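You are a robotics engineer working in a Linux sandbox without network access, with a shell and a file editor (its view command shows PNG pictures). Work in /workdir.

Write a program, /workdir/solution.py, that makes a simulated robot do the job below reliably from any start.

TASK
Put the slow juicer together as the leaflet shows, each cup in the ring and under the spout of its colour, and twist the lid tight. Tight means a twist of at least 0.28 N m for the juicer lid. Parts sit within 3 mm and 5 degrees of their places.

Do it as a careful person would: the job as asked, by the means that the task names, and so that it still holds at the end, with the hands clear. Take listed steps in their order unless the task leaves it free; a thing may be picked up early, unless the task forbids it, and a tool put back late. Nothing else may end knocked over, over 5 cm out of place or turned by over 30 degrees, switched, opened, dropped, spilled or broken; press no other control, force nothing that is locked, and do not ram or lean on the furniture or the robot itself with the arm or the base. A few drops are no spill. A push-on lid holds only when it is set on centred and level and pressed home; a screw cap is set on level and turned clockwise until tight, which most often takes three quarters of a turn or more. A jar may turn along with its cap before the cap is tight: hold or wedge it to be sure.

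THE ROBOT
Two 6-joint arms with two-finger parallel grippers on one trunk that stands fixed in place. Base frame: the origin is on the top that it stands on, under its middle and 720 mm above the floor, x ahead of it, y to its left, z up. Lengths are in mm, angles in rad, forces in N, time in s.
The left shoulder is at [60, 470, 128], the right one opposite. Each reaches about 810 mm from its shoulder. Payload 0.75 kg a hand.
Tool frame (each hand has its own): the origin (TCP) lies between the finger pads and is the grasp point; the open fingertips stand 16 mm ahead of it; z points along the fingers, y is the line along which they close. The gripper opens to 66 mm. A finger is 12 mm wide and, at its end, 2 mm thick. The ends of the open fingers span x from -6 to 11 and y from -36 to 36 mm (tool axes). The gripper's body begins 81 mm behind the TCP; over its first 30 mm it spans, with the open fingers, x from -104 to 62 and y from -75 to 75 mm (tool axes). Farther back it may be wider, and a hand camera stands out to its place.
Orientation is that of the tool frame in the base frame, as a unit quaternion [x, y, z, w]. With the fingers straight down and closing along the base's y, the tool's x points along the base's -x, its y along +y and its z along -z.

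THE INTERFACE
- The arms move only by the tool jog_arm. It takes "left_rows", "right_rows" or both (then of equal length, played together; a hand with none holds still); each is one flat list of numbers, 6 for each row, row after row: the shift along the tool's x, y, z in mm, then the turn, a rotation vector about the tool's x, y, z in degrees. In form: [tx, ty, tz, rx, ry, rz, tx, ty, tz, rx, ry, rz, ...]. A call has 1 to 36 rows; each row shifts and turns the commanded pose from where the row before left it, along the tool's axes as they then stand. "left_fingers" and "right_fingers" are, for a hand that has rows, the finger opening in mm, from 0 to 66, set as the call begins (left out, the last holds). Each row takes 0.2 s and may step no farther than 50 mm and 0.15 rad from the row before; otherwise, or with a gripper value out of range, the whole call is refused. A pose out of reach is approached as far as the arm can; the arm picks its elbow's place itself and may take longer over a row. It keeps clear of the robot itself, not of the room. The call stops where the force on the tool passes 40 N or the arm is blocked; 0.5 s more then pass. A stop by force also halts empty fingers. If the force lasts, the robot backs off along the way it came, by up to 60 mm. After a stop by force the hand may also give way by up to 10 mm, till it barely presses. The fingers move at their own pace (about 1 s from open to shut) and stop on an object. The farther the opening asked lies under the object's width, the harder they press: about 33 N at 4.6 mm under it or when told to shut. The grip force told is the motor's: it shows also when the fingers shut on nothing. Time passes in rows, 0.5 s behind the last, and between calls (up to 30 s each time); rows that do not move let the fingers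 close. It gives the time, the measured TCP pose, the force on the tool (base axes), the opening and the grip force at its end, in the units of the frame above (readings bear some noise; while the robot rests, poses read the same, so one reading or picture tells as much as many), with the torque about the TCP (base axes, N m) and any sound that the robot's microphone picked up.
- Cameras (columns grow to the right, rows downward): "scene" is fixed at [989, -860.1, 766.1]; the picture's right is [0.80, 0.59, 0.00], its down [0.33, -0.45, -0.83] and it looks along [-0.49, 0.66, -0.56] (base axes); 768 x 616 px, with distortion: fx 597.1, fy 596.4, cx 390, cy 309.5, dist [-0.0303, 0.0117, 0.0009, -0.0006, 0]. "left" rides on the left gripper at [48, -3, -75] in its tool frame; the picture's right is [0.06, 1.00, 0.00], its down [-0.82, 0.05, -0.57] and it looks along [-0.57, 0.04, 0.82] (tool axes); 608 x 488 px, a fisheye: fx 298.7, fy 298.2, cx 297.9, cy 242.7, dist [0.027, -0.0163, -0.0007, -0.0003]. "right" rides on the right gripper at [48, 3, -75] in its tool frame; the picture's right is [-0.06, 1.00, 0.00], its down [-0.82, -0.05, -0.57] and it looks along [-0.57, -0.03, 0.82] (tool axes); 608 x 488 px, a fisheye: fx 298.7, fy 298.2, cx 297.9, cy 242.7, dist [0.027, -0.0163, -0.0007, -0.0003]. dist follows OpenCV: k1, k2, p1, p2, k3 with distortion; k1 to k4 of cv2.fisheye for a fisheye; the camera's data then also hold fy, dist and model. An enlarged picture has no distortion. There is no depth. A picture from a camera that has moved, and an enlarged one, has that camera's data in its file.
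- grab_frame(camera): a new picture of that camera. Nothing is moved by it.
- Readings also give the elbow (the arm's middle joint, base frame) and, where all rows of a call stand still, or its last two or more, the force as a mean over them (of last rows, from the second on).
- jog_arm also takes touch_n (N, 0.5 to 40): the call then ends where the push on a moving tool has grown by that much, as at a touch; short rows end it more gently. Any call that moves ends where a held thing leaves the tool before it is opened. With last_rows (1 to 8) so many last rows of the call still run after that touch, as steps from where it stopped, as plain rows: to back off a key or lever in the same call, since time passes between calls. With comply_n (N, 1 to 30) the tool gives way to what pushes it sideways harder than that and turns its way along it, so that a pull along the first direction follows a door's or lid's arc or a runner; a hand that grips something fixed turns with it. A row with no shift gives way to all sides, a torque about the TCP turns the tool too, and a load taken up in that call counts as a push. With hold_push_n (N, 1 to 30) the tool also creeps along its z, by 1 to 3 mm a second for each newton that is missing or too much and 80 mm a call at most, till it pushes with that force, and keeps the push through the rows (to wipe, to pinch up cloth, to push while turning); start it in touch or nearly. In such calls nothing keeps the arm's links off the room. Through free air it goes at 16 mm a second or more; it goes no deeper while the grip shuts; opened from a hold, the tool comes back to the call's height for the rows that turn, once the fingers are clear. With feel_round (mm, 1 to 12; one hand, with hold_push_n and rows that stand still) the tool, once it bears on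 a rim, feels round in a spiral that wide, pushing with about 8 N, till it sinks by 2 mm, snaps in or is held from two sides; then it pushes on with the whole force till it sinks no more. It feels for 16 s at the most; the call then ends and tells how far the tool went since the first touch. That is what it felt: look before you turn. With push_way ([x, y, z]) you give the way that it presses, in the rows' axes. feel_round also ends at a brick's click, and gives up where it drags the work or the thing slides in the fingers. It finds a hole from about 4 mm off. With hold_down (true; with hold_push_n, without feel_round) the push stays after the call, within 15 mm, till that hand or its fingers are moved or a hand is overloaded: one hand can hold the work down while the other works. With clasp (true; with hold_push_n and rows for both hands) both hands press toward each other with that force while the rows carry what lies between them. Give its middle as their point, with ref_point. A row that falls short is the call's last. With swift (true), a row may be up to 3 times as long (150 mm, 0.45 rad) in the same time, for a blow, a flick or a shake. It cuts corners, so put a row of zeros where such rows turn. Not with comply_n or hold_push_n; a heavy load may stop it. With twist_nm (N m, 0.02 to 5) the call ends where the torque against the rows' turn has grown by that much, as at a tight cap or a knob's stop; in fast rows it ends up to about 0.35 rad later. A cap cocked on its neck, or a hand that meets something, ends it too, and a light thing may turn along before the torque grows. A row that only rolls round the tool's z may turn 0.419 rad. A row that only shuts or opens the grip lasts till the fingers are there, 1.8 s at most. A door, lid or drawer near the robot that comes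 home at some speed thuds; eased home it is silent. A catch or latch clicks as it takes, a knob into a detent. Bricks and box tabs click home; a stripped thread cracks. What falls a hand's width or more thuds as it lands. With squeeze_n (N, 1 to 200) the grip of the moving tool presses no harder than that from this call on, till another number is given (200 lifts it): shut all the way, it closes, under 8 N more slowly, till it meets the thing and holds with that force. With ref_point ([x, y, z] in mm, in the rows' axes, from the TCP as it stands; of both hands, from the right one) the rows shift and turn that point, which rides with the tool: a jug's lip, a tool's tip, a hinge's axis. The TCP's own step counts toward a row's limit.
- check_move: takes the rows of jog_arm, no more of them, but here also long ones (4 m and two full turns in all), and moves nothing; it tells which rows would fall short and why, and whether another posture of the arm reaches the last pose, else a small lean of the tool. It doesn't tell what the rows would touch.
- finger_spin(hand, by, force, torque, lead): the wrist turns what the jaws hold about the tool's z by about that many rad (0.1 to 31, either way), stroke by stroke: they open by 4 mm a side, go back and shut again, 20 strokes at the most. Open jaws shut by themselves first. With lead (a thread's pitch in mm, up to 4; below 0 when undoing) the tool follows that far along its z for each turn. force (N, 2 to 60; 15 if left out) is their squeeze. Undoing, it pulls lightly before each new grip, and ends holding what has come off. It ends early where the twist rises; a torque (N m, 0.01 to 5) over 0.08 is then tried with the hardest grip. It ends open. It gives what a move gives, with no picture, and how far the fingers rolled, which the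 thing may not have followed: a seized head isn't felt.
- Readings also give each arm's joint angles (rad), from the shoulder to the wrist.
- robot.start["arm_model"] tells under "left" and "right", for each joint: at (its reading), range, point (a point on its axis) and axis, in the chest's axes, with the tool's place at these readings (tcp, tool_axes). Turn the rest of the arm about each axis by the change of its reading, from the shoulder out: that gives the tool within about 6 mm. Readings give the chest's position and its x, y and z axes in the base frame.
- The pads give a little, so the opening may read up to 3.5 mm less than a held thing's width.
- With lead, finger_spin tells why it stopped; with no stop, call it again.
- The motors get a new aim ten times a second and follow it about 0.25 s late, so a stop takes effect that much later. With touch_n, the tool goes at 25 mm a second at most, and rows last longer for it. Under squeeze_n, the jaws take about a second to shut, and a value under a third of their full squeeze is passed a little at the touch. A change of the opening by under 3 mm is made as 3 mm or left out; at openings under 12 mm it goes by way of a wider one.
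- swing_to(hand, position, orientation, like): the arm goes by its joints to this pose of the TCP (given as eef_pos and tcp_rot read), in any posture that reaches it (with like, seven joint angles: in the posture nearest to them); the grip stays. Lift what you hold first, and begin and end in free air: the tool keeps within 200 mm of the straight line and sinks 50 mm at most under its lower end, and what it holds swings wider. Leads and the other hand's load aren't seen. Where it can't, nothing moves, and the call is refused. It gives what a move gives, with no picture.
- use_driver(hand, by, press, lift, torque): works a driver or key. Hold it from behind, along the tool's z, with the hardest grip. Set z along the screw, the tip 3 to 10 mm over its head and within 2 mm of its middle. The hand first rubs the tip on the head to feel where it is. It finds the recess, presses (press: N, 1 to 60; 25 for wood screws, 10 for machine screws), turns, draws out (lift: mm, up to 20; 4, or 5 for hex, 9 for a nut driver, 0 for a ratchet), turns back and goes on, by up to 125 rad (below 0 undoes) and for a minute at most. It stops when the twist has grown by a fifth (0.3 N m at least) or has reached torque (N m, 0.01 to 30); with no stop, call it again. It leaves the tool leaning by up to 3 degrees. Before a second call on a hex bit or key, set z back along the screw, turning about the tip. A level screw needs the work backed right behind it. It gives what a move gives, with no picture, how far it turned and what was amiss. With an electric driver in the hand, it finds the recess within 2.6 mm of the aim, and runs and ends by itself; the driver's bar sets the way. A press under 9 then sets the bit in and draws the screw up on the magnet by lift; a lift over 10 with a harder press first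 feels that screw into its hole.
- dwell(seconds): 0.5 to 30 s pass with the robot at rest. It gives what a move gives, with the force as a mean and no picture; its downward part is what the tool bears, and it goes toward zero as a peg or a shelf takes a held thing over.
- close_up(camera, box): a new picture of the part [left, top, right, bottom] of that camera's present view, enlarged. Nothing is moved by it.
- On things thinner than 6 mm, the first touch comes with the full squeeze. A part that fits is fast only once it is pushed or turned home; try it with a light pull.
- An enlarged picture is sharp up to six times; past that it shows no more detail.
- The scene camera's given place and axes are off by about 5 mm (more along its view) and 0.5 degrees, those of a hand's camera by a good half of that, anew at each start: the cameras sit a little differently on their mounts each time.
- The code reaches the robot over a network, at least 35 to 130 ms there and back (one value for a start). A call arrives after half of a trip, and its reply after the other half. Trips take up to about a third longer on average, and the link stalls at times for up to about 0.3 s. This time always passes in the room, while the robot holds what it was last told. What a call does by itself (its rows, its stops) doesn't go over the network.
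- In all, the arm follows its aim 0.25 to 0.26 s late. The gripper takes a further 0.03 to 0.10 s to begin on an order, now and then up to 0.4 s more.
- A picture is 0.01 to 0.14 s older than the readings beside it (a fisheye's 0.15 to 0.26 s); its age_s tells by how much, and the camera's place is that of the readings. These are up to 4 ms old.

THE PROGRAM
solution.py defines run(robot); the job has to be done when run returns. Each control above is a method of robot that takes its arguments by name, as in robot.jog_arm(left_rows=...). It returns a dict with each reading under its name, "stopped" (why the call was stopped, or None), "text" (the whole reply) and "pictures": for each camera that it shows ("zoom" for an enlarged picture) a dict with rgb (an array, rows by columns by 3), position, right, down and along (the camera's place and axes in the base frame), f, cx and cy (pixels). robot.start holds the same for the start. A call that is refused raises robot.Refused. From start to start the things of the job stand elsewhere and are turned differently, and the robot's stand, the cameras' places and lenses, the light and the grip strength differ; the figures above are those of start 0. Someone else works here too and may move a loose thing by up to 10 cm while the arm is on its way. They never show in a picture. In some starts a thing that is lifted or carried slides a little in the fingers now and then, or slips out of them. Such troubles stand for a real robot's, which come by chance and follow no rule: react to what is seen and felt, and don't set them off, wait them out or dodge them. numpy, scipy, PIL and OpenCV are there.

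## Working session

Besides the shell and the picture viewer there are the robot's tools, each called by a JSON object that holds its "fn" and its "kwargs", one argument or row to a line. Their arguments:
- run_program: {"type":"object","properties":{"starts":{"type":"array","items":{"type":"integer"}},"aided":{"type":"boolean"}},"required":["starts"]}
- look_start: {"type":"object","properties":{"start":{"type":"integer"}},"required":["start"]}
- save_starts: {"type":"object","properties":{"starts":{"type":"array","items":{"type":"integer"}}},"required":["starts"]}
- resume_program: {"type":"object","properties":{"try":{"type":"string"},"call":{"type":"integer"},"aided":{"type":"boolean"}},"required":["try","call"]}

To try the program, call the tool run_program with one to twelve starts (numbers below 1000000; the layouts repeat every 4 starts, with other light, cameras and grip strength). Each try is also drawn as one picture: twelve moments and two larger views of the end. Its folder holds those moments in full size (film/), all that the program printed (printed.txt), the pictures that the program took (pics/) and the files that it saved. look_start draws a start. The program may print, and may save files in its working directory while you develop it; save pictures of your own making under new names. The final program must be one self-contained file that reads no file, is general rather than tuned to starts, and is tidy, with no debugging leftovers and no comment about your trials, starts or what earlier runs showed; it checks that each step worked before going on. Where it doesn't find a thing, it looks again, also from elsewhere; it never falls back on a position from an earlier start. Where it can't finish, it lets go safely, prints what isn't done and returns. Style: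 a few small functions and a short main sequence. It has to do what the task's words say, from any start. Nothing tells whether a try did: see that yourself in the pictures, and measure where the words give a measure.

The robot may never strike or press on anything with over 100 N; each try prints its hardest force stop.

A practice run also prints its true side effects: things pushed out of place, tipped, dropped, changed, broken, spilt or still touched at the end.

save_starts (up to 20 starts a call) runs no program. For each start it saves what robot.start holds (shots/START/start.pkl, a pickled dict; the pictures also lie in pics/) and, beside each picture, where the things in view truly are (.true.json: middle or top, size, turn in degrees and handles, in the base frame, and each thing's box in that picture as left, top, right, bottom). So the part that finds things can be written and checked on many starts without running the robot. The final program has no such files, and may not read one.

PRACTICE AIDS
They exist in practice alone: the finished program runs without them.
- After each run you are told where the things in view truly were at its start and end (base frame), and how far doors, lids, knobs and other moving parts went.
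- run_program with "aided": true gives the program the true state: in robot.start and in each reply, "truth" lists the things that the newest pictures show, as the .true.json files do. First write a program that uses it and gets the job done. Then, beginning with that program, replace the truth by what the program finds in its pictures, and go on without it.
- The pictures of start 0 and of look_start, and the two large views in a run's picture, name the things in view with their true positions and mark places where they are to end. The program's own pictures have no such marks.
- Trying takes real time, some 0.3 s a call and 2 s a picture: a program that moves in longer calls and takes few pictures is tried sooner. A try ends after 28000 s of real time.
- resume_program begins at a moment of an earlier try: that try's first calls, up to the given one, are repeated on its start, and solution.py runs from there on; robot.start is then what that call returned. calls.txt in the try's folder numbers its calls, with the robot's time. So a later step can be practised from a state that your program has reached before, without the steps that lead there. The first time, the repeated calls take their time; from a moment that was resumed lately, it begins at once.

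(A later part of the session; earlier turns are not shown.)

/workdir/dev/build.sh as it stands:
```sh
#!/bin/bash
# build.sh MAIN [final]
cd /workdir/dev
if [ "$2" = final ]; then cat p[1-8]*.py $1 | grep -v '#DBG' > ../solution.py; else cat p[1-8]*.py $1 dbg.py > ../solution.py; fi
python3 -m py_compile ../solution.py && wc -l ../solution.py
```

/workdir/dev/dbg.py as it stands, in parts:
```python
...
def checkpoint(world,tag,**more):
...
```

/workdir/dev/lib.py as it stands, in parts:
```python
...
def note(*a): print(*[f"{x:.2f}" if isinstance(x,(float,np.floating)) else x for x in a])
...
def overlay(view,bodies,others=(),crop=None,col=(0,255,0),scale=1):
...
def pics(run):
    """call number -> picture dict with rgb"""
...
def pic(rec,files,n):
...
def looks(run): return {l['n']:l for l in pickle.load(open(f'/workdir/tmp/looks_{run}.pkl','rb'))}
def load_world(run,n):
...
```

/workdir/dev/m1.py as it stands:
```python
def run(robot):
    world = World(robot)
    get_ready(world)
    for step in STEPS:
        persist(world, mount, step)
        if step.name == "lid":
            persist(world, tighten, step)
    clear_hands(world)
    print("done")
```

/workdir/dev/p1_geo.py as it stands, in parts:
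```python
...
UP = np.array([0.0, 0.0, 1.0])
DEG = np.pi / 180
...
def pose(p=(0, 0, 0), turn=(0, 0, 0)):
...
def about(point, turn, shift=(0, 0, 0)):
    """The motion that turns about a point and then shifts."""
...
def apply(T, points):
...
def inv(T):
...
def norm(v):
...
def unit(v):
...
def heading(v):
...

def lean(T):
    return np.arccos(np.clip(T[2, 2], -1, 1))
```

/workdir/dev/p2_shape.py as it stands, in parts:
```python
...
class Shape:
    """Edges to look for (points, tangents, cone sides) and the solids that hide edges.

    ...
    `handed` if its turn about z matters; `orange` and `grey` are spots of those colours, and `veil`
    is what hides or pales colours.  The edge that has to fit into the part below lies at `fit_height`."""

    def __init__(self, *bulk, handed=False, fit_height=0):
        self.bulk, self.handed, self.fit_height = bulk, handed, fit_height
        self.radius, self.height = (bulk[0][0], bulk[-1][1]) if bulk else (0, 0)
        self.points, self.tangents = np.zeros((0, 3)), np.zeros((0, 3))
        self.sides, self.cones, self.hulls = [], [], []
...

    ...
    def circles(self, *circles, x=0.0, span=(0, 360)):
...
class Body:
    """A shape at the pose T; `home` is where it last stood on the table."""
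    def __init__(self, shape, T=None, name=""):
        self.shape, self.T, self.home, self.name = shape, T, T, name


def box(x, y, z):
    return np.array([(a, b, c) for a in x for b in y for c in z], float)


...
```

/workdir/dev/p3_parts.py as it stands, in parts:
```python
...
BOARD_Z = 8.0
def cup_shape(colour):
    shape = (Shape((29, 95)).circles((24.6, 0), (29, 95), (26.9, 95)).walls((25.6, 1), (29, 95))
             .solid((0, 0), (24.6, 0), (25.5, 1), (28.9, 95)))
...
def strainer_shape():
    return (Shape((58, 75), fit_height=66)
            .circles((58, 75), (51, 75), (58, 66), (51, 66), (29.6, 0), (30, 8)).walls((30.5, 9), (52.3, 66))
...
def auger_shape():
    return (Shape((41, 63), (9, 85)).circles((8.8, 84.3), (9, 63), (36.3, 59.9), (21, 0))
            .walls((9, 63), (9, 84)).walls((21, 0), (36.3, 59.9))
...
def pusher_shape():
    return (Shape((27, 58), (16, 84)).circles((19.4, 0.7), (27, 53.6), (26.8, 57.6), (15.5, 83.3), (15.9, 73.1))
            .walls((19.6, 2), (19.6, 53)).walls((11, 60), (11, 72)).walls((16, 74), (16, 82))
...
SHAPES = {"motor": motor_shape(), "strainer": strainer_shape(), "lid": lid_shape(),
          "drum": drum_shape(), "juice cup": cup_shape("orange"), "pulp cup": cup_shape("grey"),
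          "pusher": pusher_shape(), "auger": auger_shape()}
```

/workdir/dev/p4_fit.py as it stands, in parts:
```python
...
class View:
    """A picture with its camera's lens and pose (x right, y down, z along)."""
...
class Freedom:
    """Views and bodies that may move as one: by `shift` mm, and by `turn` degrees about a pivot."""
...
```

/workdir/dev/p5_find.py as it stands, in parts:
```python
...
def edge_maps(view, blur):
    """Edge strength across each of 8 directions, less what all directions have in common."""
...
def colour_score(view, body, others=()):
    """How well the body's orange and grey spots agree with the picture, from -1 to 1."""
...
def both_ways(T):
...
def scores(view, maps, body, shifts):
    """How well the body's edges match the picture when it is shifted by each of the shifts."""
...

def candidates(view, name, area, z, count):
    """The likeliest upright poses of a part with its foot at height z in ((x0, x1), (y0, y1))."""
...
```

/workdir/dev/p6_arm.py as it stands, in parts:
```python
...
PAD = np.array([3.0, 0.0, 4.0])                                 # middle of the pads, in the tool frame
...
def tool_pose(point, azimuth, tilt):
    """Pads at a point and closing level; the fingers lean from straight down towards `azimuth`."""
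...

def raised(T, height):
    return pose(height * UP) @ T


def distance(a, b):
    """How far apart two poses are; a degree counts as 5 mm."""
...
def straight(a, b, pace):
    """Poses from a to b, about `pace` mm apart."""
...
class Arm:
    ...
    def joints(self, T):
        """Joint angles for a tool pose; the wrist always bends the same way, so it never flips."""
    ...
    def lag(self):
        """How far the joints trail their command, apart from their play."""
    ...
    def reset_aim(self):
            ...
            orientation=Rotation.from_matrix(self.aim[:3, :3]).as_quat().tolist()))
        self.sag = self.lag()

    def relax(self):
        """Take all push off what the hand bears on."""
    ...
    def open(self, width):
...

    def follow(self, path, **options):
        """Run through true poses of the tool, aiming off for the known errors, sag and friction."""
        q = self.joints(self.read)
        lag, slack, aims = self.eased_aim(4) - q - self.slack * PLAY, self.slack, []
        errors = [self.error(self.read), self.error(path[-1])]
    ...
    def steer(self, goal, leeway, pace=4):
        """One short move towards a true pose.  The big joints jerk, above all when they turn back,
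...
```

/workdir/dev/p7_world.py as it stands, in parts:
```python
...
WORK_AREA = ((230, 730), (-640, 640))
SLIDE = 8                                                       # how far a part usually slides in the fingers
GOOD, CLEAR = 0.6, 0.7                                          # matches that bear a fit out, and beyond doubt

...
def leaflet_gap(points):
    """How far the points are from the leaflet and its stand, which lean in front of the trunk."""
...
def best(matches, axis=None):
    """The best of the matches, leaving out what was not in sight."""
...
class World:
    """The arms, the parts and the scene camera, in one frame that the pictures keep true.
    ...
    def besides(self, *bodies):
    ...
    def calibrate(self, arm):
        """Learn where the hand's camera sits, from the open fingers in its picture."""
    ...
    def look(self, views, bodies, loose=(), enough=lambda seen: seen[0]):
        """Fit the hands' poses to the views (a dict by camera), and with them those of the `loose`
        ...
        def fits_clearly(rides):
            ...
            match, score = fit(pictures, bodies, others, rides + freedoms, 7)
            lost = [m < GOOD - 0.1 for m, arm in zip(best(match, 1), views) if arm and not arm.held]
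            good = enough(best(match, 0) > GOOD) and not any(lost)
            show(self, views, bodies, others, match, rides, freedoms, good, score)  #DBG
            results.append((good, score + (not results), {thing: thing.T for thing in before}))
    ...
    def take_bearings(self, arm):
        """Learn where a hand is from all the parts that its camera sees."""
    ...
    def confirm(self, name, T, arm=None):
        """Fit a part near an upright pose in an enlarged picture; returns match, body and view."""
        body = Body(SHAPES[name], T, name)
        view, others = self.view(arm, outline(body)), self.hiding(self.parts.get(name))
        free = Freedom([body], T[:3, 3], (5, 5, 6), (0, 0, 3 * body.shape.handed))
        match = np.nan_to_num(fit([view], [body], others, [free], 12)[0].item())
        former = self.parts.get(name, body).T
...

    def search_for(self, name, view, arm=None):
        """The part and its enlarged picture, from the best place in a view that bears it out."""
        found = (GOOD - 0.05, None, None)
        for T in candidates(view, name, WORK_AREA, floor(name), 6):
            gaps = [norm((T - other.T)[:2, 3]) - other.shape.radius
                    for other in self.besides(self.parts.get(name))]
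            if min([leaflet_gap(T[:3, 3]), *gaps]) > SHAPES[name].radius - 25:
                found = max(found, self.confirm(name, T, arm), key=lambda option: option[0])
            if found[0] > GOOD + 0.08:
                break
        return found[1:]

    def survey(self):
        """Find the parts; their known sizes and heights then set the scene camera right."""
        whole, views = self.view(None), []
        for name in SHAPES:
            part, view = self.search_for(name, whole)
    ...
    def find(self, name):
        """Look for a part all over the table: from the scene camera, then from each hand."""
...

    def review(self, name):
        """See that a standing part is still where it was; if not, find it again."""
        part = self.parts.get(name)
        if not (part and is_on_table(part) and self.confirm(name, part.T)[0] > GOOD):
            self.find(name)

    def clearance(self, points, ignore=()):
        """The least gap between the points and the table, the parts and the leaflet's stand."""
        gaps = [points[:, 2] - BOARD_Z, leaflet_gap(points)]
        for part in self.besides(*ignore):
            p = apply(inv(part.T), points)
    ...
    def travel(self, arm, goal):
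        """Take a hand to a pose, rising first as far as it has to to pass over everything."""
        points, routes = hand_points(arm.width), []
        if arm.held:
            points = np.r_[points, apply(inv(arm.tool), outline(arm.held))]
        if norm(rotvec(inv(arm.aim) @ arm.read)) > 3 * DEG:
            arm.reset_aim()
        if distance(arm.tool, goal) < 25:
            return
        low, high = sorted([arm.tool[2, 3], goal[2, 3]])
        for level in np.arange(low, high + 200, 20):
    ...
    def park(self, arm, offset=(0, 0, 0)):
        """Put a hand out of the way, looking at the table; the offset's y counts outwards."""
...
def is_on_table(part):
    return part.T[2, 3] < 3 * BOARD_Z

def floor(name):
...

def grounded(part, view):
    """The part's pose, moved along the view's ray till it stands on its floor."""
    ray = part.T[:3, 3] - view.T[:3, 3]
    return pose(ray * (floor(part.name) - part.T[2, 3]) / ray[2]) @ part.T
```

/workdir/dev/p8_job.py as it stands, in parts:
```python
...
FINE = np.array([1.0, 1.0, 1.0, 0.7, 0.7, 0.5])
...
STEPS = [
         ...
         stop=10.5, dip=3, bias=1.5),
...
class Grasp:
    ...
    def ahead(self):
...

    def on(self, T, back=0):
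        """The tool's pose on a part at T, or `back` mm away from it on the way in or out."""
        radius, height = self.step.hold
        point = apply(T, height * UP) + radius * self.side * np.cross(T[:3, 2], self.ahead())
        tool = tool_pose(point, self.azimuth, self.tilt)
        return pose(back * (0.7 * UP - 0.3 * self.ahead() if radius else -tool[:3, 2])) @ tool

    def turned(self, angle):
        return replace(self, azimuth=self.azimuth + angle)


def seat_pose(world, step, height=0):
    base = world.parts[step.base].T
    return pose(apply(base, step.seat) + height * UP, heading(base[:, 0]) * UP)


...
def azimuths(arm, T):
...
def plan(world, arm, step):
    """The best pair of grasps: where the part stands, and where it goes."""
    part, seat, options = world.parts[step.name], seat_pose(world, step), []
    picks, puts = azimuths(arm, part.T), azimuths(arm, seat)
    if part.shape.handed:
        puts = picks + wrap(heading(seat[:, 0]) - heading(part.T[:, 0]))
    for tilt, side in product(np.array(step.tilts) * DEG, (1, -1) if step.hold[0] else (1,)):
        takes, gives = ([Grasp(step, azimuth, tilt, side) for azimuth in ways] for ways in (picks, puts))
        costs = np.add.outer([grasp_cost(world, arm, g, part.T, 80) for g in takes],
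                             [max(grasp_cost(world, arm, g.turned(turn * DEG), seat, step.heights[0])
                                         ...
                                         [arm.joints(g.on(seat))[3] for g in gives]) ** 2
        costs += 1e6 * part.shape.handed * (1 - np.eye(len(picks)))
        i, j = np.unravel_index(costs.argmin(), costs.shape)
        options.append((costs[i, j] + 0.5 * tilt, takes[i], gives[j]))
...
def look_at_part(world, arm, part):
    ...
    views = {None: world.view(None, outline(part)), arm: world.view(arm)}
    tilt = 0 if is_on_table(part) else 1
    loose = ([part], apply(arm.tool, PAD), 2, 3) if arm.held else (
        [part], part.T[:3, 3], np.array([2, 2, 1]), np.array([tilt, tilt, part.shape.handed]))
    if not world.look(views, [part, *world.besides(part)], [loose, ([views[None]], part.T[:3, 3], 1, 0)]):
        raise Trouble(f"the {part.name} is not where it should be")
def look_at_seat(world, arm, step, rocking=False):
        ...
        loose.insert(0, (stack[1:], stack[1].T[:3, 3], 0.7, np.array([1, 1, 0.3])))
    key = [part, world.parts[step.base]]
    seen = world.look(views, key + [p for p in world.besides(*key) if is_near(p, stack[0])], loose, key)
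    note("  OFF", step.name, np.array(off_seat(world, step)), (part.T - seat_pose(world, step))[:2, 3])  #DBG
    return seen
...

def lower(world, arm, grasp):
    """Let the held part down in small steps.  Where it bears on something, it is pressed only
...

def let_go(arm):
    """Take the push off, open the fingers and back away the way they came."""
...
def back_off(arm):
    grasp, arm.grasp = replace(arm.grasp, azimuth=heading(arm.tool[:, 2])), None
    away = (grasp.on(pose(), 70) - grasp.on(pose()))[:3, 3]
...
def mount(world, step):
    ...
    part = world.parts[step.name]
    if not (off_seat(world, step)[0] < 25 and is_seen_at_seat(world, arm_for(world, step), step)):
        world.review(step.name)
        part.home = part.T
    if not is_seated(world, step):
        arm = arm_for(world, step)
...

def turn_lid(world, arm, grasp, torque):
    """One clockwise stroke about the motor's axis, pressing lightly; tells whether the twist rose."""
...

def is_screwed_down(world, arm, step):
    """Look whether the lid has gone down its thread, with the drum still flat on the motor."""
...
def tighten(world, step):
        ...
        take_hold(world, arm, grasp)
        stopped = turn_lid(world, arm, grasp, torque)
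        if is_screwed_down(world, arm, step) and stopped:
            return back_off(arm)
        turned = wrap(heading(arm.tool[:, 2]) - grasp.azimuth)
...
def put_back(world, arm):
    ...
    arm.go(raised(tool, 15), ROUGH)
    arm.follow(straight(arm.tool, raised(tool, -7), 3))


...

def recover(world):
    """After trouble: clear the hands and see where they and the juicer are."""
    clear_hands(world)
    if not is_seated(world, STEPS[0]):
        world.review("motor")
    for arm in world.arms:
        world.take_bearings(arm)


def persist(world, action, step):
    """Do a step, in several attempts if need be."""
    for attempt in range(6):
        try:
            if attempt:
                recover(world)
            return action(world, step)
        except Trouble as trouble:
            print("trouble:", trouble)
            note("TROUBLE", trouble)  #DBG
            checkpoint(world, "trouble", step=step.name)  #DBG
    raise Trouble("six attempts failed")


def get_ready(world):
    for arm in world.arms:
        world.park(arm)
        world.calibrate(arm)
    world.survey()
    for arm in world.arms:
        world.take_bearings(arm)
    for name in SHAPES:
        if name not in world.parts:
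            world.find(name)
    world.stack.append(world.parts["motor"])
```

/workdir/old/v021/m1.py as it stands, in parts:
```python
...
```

View /workdir/tmp/a.png

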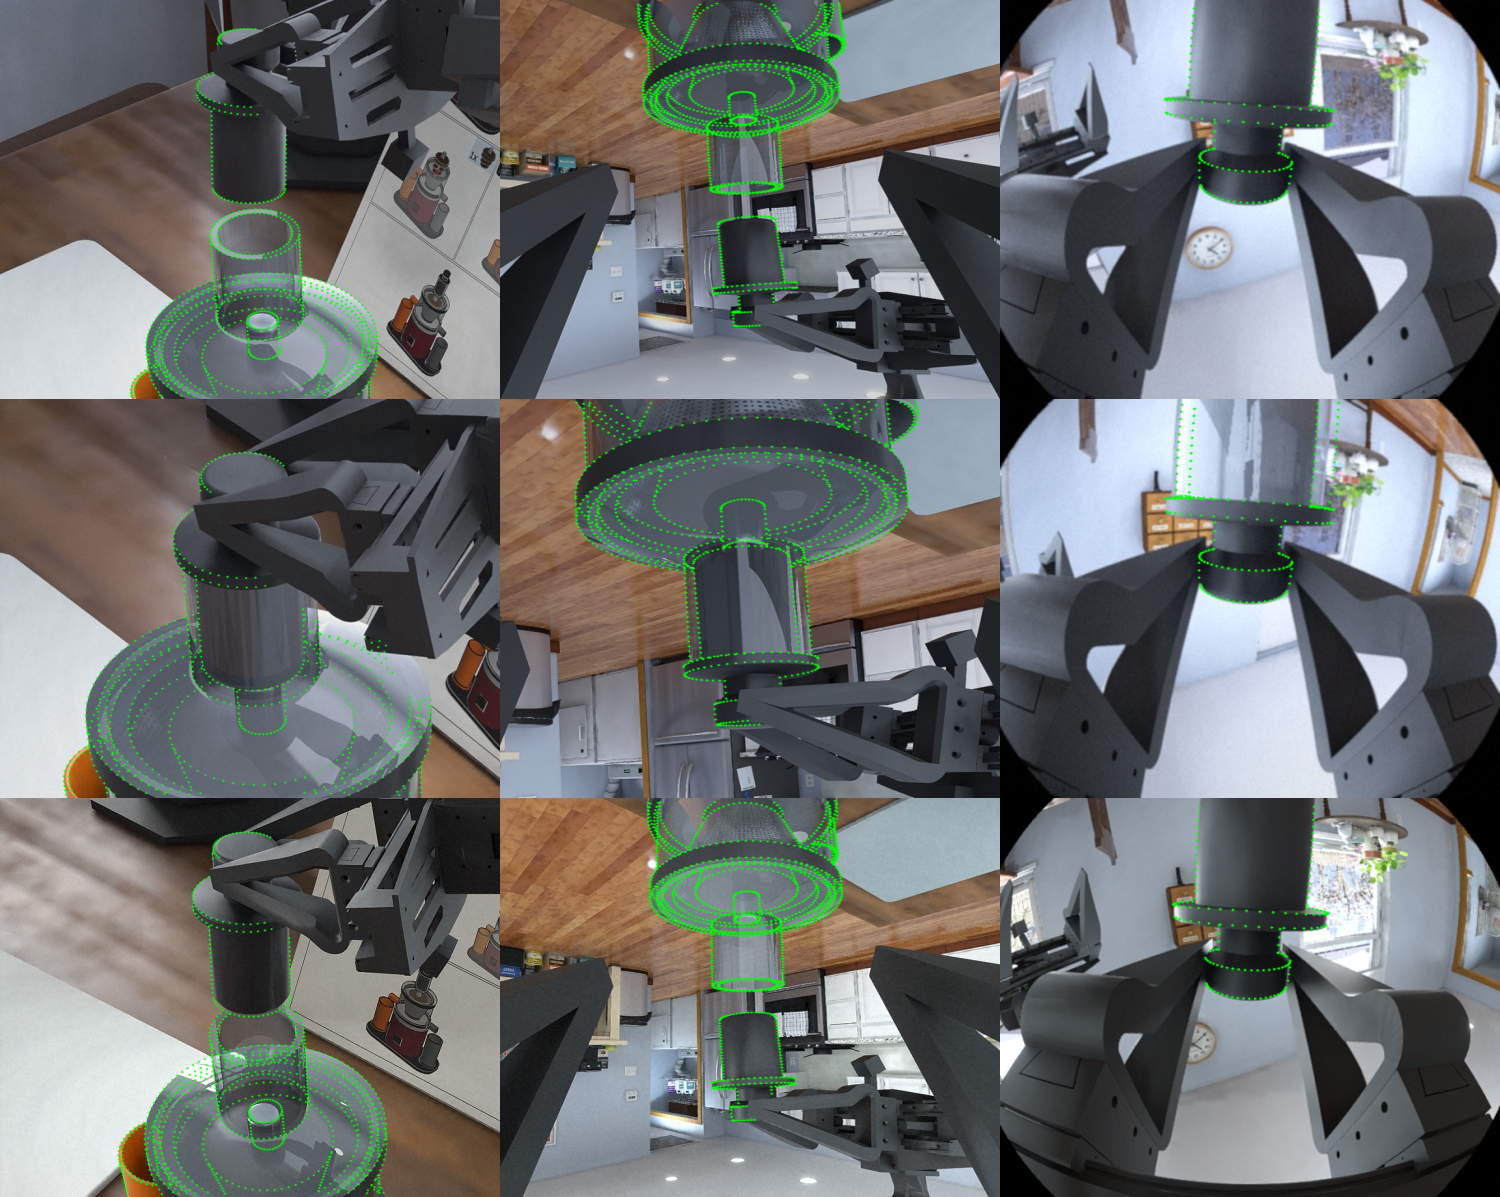

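```bash
cd /workdir; python3 - <<'E'
def edit(p,*pairs):
    s=open(p).read()
    for a,b in pairs:
        if isinstance(a,tuple): a=s[s.index(a[0]):s.index(a[1]) if a[1] else None]
        assert s.count(a)==1,(p,a[:60],s.count(a))
        s=s.replace(a,b)
    open(p,'w').write(s)
open('dev/ed.py','w').write('''def edit(p,*pairs):
    p='/workdir/dev/'+p; s=open(p).read()
    for a,b in pairs:
        if isinstance(a,tuple): a=s[s.index(a[0]):s.index(a[1],s.index(a[0])) if a[1] else None]
        assert s.count(a)==1,(p,a[:60],s.count(a))
        s=s.replace(a,b)
    open(p,'w').write(s)
''')
exec(open('dev/ed.py').read())
edit('p1_geo.py',('''def lean(T):
    return np.arccos(np.clip(T[2, 2], -1, 1))
''','''def lean(T):
    return np.arccos(np.clip(T[2, 2], -1, 1))


def raised(T, height):
    return pose(height * UP) @ T


def upright(T):
    return pose(T[:3, 3], heading(T[:, 0]) * UP)
'''))
edit('p2_shape.py',
('''is what hides or pales colours.  The edge that has to fit into the part below lies at `fit_height`."""

    def __init__(self, *bulk, handed=False, fit_height=0):
        self.bulk, self.handed, self.fit_height = bulk, handed, fit_height
''','''is what hides or pales colours.  The edge that has to fit into the part below lies at `fit_height`.
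    A shape that can fall over then leans by `lies` degrees."""

    def __init__(self, *bulk, handed=False, fit_height=0, lies=None):
        self.bulk, self.handed, self.fit_height, self.lies = bulk, handed, fit_height, lies
'''),
('''        self.shape, self.T, self.home, self.name = shape, T, T, name
''','''        self.shape, self.T, self.home, self.name = shape, T, T, name

    def foot(self):
        """The height of what it rests on."""
        return apply(self.T, self.shape.points)[:, 2].min() - self.shape.points[:, 2].min()
'''))
edit('p3_parts.py',('Shape((29, 95))','Shape((29, 95), lies=88)'),('Shape((58, 75), fit_height=66)','Shape((58, 75), fit_height=66, lies=65)'),
('Shape((41, 63), (9, 85))','Shape((41, 63), (9, 85), lies=70)'),
('(Shape((27, 58), (16, 84)).circles(','(Shape((27, 58), (16, 84), lies=82)\n            .circles('))
edit('p5_find.py',(('def candidates(',None),'''def candidates(view, name, area, z, tilt, count):
    """The likeliest poses of a part that rests at height z in ((x0, x1), (y0, y1)), leaning by `tilt`."""
    shape = SHAPES[name]
    rest = Body(shape, pose(turn=(0, tilt, 0)) @ pose(-shape.height / 2 * UP))
    pixel = norm(np.r_[np.mean(area, axis=1), z] - view.T[:3, 3]) / view.focal[0]
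    maps = edge_maps(view, max(0.7, 1.1 / pixel))

    def turned(place, step):
        return [pose(place, yaw * UP) @ rest.T for yaw in np.arange(0, 360, step) * DEG]

    tile = box(np.arange(-39, 40, 3), np.arange(-39, 40, 3), [0])
    fine = box(np.arange(-3, 4, 1.5), np.arange(-3, 4, 1.5), [0])
    centres = box(*(np.arange(low + 39, high + 40, 81) for low, high in area), [z - rest.foot()])
    places = (centres[:, None] + tile).reshape(-1, 3)
    rough = np.ravel([np.max([scores(view, maps, Body(shape, T), tile)
                              for T in turned(centre, 10 if tilt else 360)], 0) for centre in centres])
    found = []
    for _ in range(3 * count):
        place = places[rough.argmax()]
        rough[norm(places - place) < 12] = -1
        poses = turned(place, 5 if tilt or shape.handed else 360)
        score = np.array([scores(view, maps, Body(shape, T), fine) for T in poses])
        way, shift = np.unravel_index(score.argmax(), score.shape)
        T = pose(fine[shift]) @ poses[way]
        found.append((score.max() + 0.1 * max(colour_score(view, Body(shape, W)) for W in both_ways(T)), T))
    return [T for _, T in sorted(found, key=lambda option: -option[0])[:count]]


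'''))
edit('p6_arm.py',('''def raised(T, height):
    return pose(height * UP) @ T


''',''),
('''    def follow(self, path, **options):
        """Run through true poses of the tool, aiming off for the known errors, sag and friction."""
        q = self.joints(self.read)
''','''    def follow(self, path, press=0, **options):
        """Run through true poses of the tool, aiming off for the known errors, sag and friction,
        and `press` mm lower."""
        q, path = self.joints(self.read), [raised(T, -press) for T in path]
'''),
('''        self.sag = self.lag()
        return stopped
''','''        self.sag = self.sag if press else self.lag()
        return stopped
'''))
edit('p7_world.py',
('''            good = enough(best(match, 0) > GOOD) and not any(lost)
''','''            good = enough((match > GOOD).any(0) | ((match > FAIR).sum(0) > 1)) and not any(lost)
'''),('m < GOOD - 0.1 for','m < FAIR for'),
('GOOD, CLEAR = 0.6, 0.7                                          # matches that bear a fit out, and beyond doubt','FAIR, GOOD, CLEAR = 0.5, 0.6, 0.7                               # how well a model\'s edges match a picture'),
('''        """Fit a part near an upright pose in an enlarged picture; returns match, body and view."""
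''','''        """Fit a part near a pose in an enlarged picture; returns match, body and view."""
'''),
('''        free = Freedom([body], T[:3, 3], (5, 5, 6), (0, 0, 3 * body.shape.handed))
''','''        turn = (3, 3, 3) if name in self.parts else (0, 0, 3 * body.shape.handed)
        free = Freedom([body], apply(T, body.shape.height / 2 * UP), (5, 5, 6), turn)
'''),
(('    def search_for(','    def survey('),'''    def search_for(self, name, view, arm=None):
        """The part and its enlarged picture, from the best place in a view that bears it out.
        A part that is sought anew may have fallen over."""
        shape, found = SHAPES[name], (GOOD - 0.05, None, None)
        for tilt in (0, shape.lies * DEG) if shape.lies and name in self.parts else (0,):
            for T in candidates(view, name, WORK_AREA, floor(name), tilt, 6):
                middle = apply(T, shape.height / 2 * UP)
                gaps = [norm((middle - other.T[:3, 3])[:2]) - other.shape.radius
                        for other in self.besides(self.parts.get(name))]
                if min([leaflet_gap(middle * [1, 1, 0]), *gaps]) > shape.radius - 25:
                    found = max(found, self.confirm(name, T, arm), key=lambda option: option[0])
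                if found[0] > CLEAR:
                    return found[1:]
        return found[1:]

'''),
(('    def review(','    def clearance('),'''    def review(self, name):
        """See that a part is still where it was on the table; if not, find it again."""
        part = self.parts[name]
        match, body, view = self.confirm(name, part.T) if is_on_table(part) else (0, None, None)
        if match > GOOD:
            part.T = grounded(body, view)
        else:
            self.find(name)

'''),
('return part.T[2, 3] < 3 * BOARD_Z','return part.foot() < 3 * BOARD_Z'),
(('def grounded(',None),'''def grounded(part, view):
    """The part's pose, moved along the view's ray till it rests on its floor."""
    if lean(part.T) < 3 * DEG:
        part = Body(part.shape, upright(part.T), part.name)
    ray = part.T[:3, 3] - view.T[:3, 3]
    return pose(ray * (floor(part.name) - part.foot()) / ray[2]) @ part.T


'''))
edit('p8_job.py',
(('    def on(self, T','    def turned('),'''    def on(self, T, back=0):
        """The tool's pose on a part at T, or `back` mm away from it on the way in or out."""
        radius, height = self.step.hold
        left = unit(np.cross(T[:3, 2], self.ahead()))
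        tool = tool_pose(apply(T, height * UP) + radius * self.side * left, self.azimuth, self.tilt)
        away = 0.7 * T[:3, 2] - 0.3 * np.cross(left, T[:3, 2]) if radius else -tool[:3, 2]
        return pose(back * away) @ tool

'''),
('''    base = world.parts[step.base].T
    return pose(apply(base, step.seat) + height * UP, heading(base[:, 0]) * UP)
''','''    return raised(upright(world.parts[step.base].T @ pose(step.seat)), height)
'''),
('''    """The best pair of grasps: where the part stands, and where it goes."""
    part, seat, options = world.parts[step.name], seat_pose(world, step), []
    picks, puts = azimuths(arm, part.T), azimuths(arm, seat)
''','''    """The best pair of grasps: where the part is, and where it goes.  A fallen part is taken as if
    the hand had fallen over with it."""
    part, seat, options = world.parts[step.name], seat_pose(world, step), []
    fall = lean(part.T) * (lean(part.T) > 25 * DEG)
    picks, puts = [heading(part.T[:, 2])] if fall else azimuths(arm, part.T), azimuths(arm, seat)
'''),
('''        takes, gives = ([Grasp(step, azimuth, tilt, side) for azimuth in ways] for ways in (picks, puts))
''','''        takes = [Grasp(step, azimuth, tilt - fall, side) for azimuth in picks]
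        gives = [Grasp(step, azimuth, tilt, side) for azimuth in puts]
'''),
('''        costs += 1e6 * part.shape.handed * (1 - np.eye(len(picks)))
''','''        costs += 1e6 * part.shape.handed * (1 - np.eye(*costs.shape))
'''),
('''    if part.shape.handed:
        puts = picks +''','''    if part.shape.handed:
        puts = picks +'''),
('''    tilt = 0 if is_on_table(part) else 1
    loose = ([part], apply(arm.tool, PAD), 2, 3) if arm.held else (
        [part], part.T[:3, 3], np.array([2, 2, 1]), np.array([tilt, tilt, part.shape.handed]))
''','''    if arm.held:
        loose = ([part], apply(arm.tool, PAD), 2, 3)
    elif is_on_table(part) and lean(part.T) < DEG / 10:
        loose = ([part], part.T[:3, 3], np.array([2, 2, 1]), UP * part.shape.handed)
    else:
        loose = ([part], part.T[:3, 3], 2, 1)
'''),
('''    key = [part, world.parts[step.base]]
    seen = world.look(views, key + [p for p in world.besides(*key) if is_near(p, stack[0])], loose, key)
''','''    bodies = [part] + [other for other in world.besides(part) if is_near(other, stack[0])]
    seen = world.look(views, bodies, loose, enough=lambda seen: seen[0] and seen[1:].any())
'''),
(('def lower(','def let_go('),'''def turn_part(world, arm, part, angle, press, **options):
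    """Set a gripped part upright on the motor's axis and turn it clockwise, pressing on it."""
    axis = np.r_[world.stack[0].T[:2, 3], part.T[2, 3]]
    tool = about(part.T[:3, 3], np.cross(part.T[:3, 2], UP), axis - part.T[:3, 3]) @ arm.tool
    arm.follow(straight(arm.tool, tool, 2), 3)
    turns = np.linspace(0, angle, max(round(angle / DEG / 2), 8) + 1)[1:]
    return arm.follow([about(axis, -turn * UP) @ tool for turn in turns], press, **options)


def lower(world, arm, grasp):
    """Let the held part down in small steps.  Where it bears on something, it is pressed only
    lightly, looked at and eased about.  Tells whether it went in."""
    step, leeway = grasp.step, leeway_for(arm.held, FINE)
    pressed, stalls = 0, 0
    for _ in range(70):
        height, stalled = off_seat(world, step)[1], pressed > 7
        note("   lower", height, pressed)  #DBG
        if stalled or height < step.stop:
            seen = look_at_seat(world, arm, step)
            height, stalls = off_seat(world, step)[1], stalls + 1
            if height < step.deep and (height < step.stop + 3 or stalls > 2 or not seen):
                return True
            if stalls > 3 + step.feel / 7 or not seen:
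                return False
            pressed -= 1
        drop = 0 if stalled else 2.5 if abs(height - step.gate) < 9 or height < 8 else 6
        goal, before = over_seat(world, arm, grasp, height - drop), arm.tool[2, 3]
        if stalled and step.feel and height > 13:
            turn_part(world, arm, arm.held, min(height / 3, 9) * DEG, 7)
            grasp, pressed = replace(grasp, azimuth=heading(arm.tool[:, 2])), 8
        elif stalled and stalls > 1:
            way = np.array([np.cos(2.4 * stalls), np.sin(2.4 * stalls), 0])
            arm.steer(about(arm.held.T[:3, 3], (-1) ** stalls * DEG * UP, 1.2 * way) @ goal, leeway)
        else:
            arm.steer(goal, leeway)
        moved = abs(before - arm.tool[2, 3])
        pressed = max(0, pressed + drop - moved) * (0.5 if moved > 1.5 else 1)
    return False


'''),
('''    if not (off_seat(world, step)[0] < 25 and is_seen_at_seat(world, arm_for(world, step), step)):
        world.review(step.name)
        part.home = part.T
''','''    if not (off_seat(world, step)[0] < 60 and is_seen_at_seat(world, arm_for(world, step), step)):
        world.review(step.name)
        part.home = grounded(Body(part.shape, upright(part.T)), world.scene)
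'''),
(('def turn_lid(','def is_screwed_down('),''),
('''        stopped = turn_lid(world, arm, grasp, torque)
        if is_screwed_down(world, arm, step) and stopped:
''','''        stopped = turn_part(world, arm, lid, STROKE, 4, may_stop=True, twist_nm=torque)
        note("stroke", stopped)  #DBG
        arm.open(step.opening)
        if is_screwed_down(world, arm, step) and "torque grew" in (stopped or ""):
'''),
('''    arm.follow(straight(arm.tool, raised(tool, -7), 3))
''','''    arm.follow(straight(arm.tool, tool, 3), 7)
    arm.held.T = home
'''),
(('def recover(',None),'''def recover(world):
    """After trouble: clear the hands and see where they and the juicer are."""
    clear_hands(world)
    if world.stack:
        if not is_seated(world, STEPS[0]):
            world.review("motor")
        for arm in world.arms:
            world.take_bearings(arm)


def persist(world, action, *details):
    """Do something, in several attempts if need be; tells whether it worked."""
    for attempt in range(6):
        try:
            if attempt:
                recover(world)
            action(world, *details)
            return True
        except (Trouble, world.robot.Refused) as trouble:
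            print("trouble:", trouble)
            note("TROUBLE", trouble)  #DBG
            checkpoint(world, "trouble")  #DBG
    return False


def get_ready(world):
    for arm in world.arms:
        world.park(arm)
        world.calibrate(arm)
    world.survey()
    for arm in world.arms:
        world.take_bearings(arm)
    for name in SHAPES:
        if name not in world.parts:
            world.find(name)
    world.stack.append(world.parts["motor"])


'''))
open('dev/m1.py','w').write('''def run(robot):
    world = World(robot)
    jobs = [(f"the {step.name} is not in its place", mount, step) for step in STEPS]
    jobs.insert(-1, ("the lid is not tight", tighten, STEPS[-2]))
    if persist(world, get_ready):
        while jobs and persist(world, *jobs[0][1:]):
            jobs.pop(0)
    undone = [job[0] for job in jobs]
    if not persist(world, clear_hands):
        undone.append("the hands are not clear")
    print("not done: " + ", ".join(undone) if undone else "done")
''')
E
grep -n "def put_back" -A22 dev/p8_job.py | head -40
```

```text
386:def put_back(world, arm):
387-    """Stand a held part where it came from."""
388-    home, grasp = arm.held.home, arm.grasp
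389-    tool = home @ inv(arm.in_hand)
390-    if not arm.held.shape.handed:
391-        azimuth = min(azimuths(arm, home),
392-                      key=lambda way: grasp_cost(world, arm, replace(grasp, azimuth=way), home, 40))
393-        tool = about(home[:3, 3], (azimuth - heading(tool[:, 2])) * UP) @ tool
394-    world.travel(arm, raised(tool, 40))
395-    world.take_bearings(arm)
396-    arm.go(raised(tool, 15), ROUGH)
397-    arm.follow(straight(arm.tool, tool, 3), 7)
398-    arm.held.T = home
399-
400-
401-def clear_hands(world):
402-    """Get both hands empty and out of the way, setting down what they hold."""
403-    for arm in sorted(world.arms, key=lambda arm: not arm.grasp):
404-        if arm.held and holds(arm):
405-            put_back(world, arm)
406-        if arm.grasp:
407-            let_go(arm)
408-        world.park(arm)
```

```bash
cd /workdir; python3 - <<'E'
exec(open('dev/ed.py').read())
edit('p8_job.py',
('''        return replace(self, azimuth=self.azimuth + angle)
''','''        return replace(self, azimuth=self.azimuth + angle)

    def like(self, tool):
        return replace(self, azimuth=heading(tool[:, 2]), tilt=np.pi - lean(tool))
'''),
('grasp, pressed = replace(grasp, azimuth=heading(arm.tool[:, 2])), 8','grasp, pressed = grasp.like(arm.tool), 8'),
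('grasp, arm.grasp = replace(arm.grasp, azimuth=heading(arm.tool[:, 2])), None','grasp, arm.grasp = arm.grasp.like(arm.tool), None'),
('''        part.home = grounded(Body(part.shape, upright(part.T)), world.scene)
''','''        part.home = raised(upright(part.T), BOARD_Z - part.T[2, 3])
'''),
(('    home, grasp = arm.held.home','    world.travel(arm, raised(tool, 40))'),'''    home = arm.held.home
    tool = home @ inv(arm.in_hand)
    if not arm.held.shape.handed:
        grasp = arm.grasp.like(tool)
        turn = min(azimuths(arm, home) - grasp.azimuth,
                   key=lambda turn: grasp_cost(world, arm, grasp.turned(turn), home, 40))
        tool = about(home[:3, 3], turn * UP) @ tool
'''))
E
dev/build.sh m1.py; cat > dev/t_lie.py <<'E'
exec(open('/workdir/dev/lib.py').read())
run,name=sys.argv[1],sys.argv[2]
rec,files=pics(run)
st=sorted(glob.glob(f'/workdir/runs/{run}/state*'))[-1]; world,_=load_world(run,int(st[-8:-4]))
ims=[]
for n in [n for n in files if rec[n][0]=='grab_frame' and rec[n][1]['camera']=='scene'][-1:]:
    v=View(pic(rec,files,n)); v.T=world.scene.T; t=time.process_time()
    c=candidates(v,name,WORK_AREA,8,SHAPES[name].lies*DEG,6); print(n,time.process_time()-t)
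    print([x for x in rec[n][2]['truth'] if name in x['name']])
    for T in c: print(apply(T,UP*42),heading(T[:,2])/DEG)
    cv2.imwrite('/workdir/tmp/a.png',overlay(v,[Body(SHAPES[name],T) for T in c],scale=2))
E
python3 dev/t_lie.py 021_start11 auger
```

```text
1626 ../solution.py
1495 32.522658245
[{'name': 'juicer auger', 'centre': [468.0, -33.0, 206.0], 'size': [80.0, 80.0, 85.0], 'yaw': 86.0, 'tilt': 69, 'foot_top_z': [143.0, 269.0]}]
[419.47 149.04  42.06] -175.00000000000003
[383.45 173.12  42.06] -165.0
[389.47 131.04  42.06] -175.00000000000003
[395.2  171.07  42.06] 115.0
[241.73  80.38  42.06] -55.0
[421.96 162.97  42.06] -85.00000000000001
```

View /workdir/tmp/a.png

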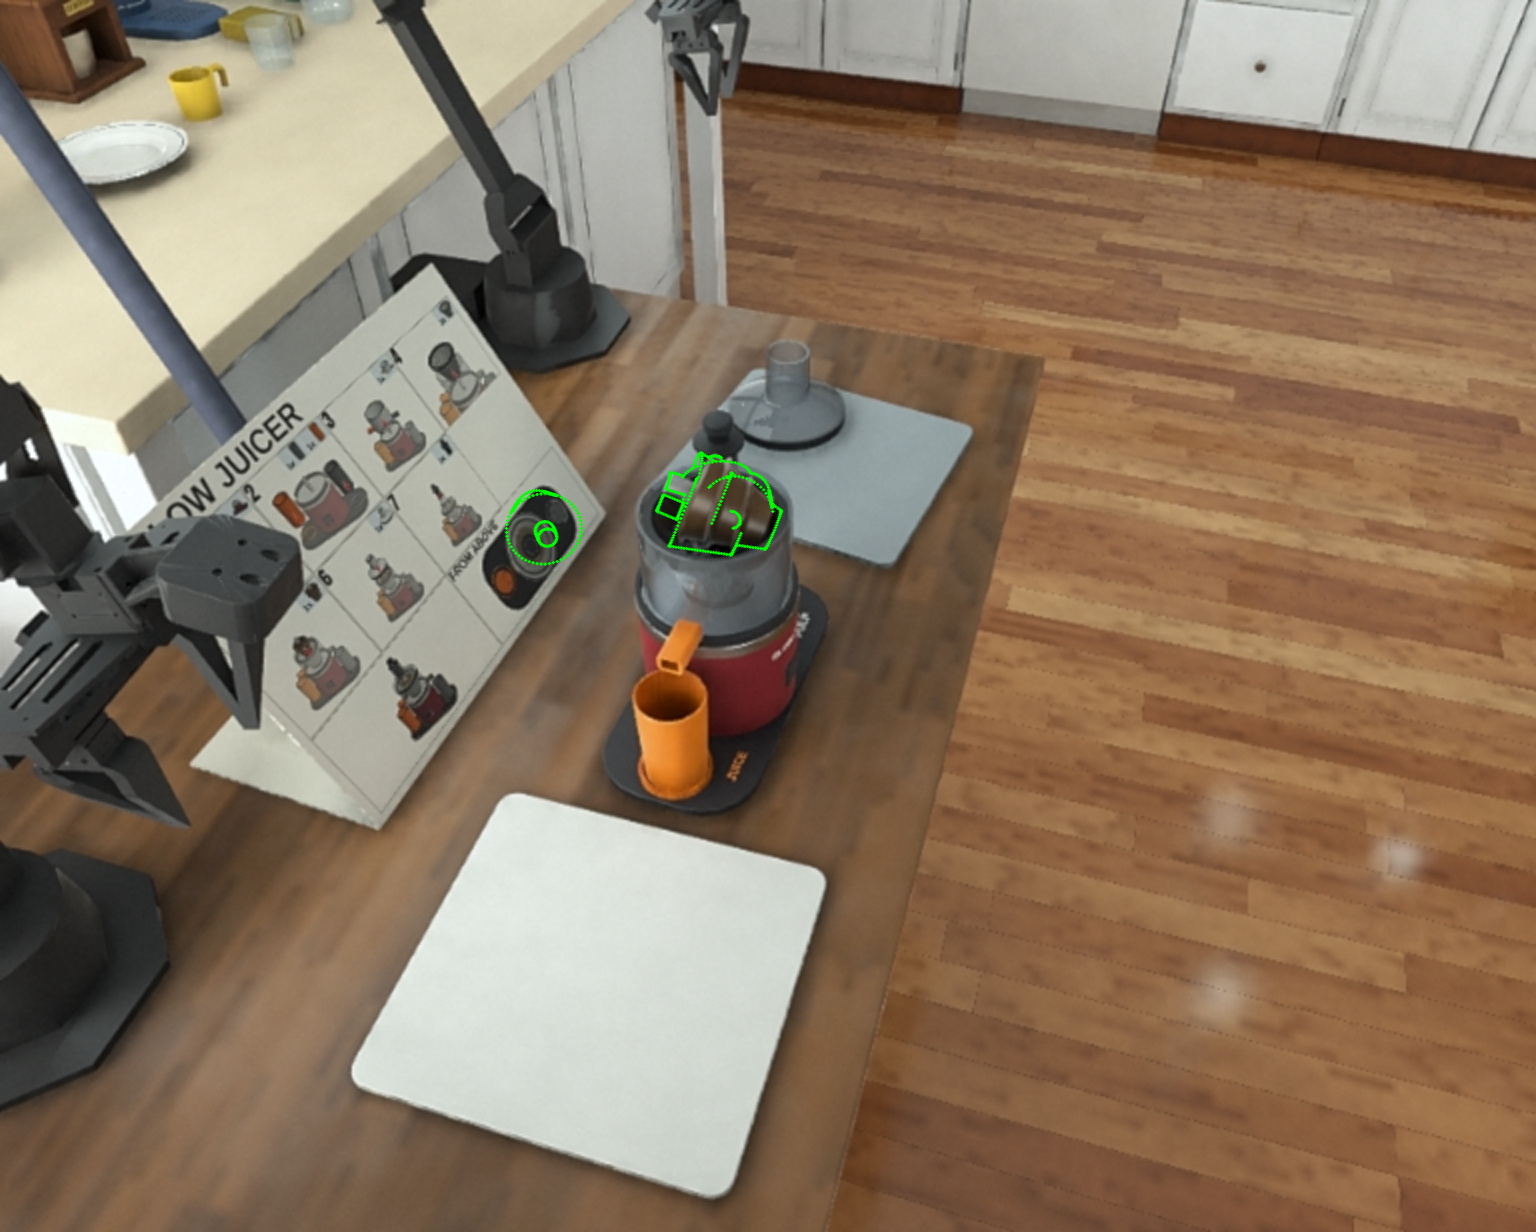

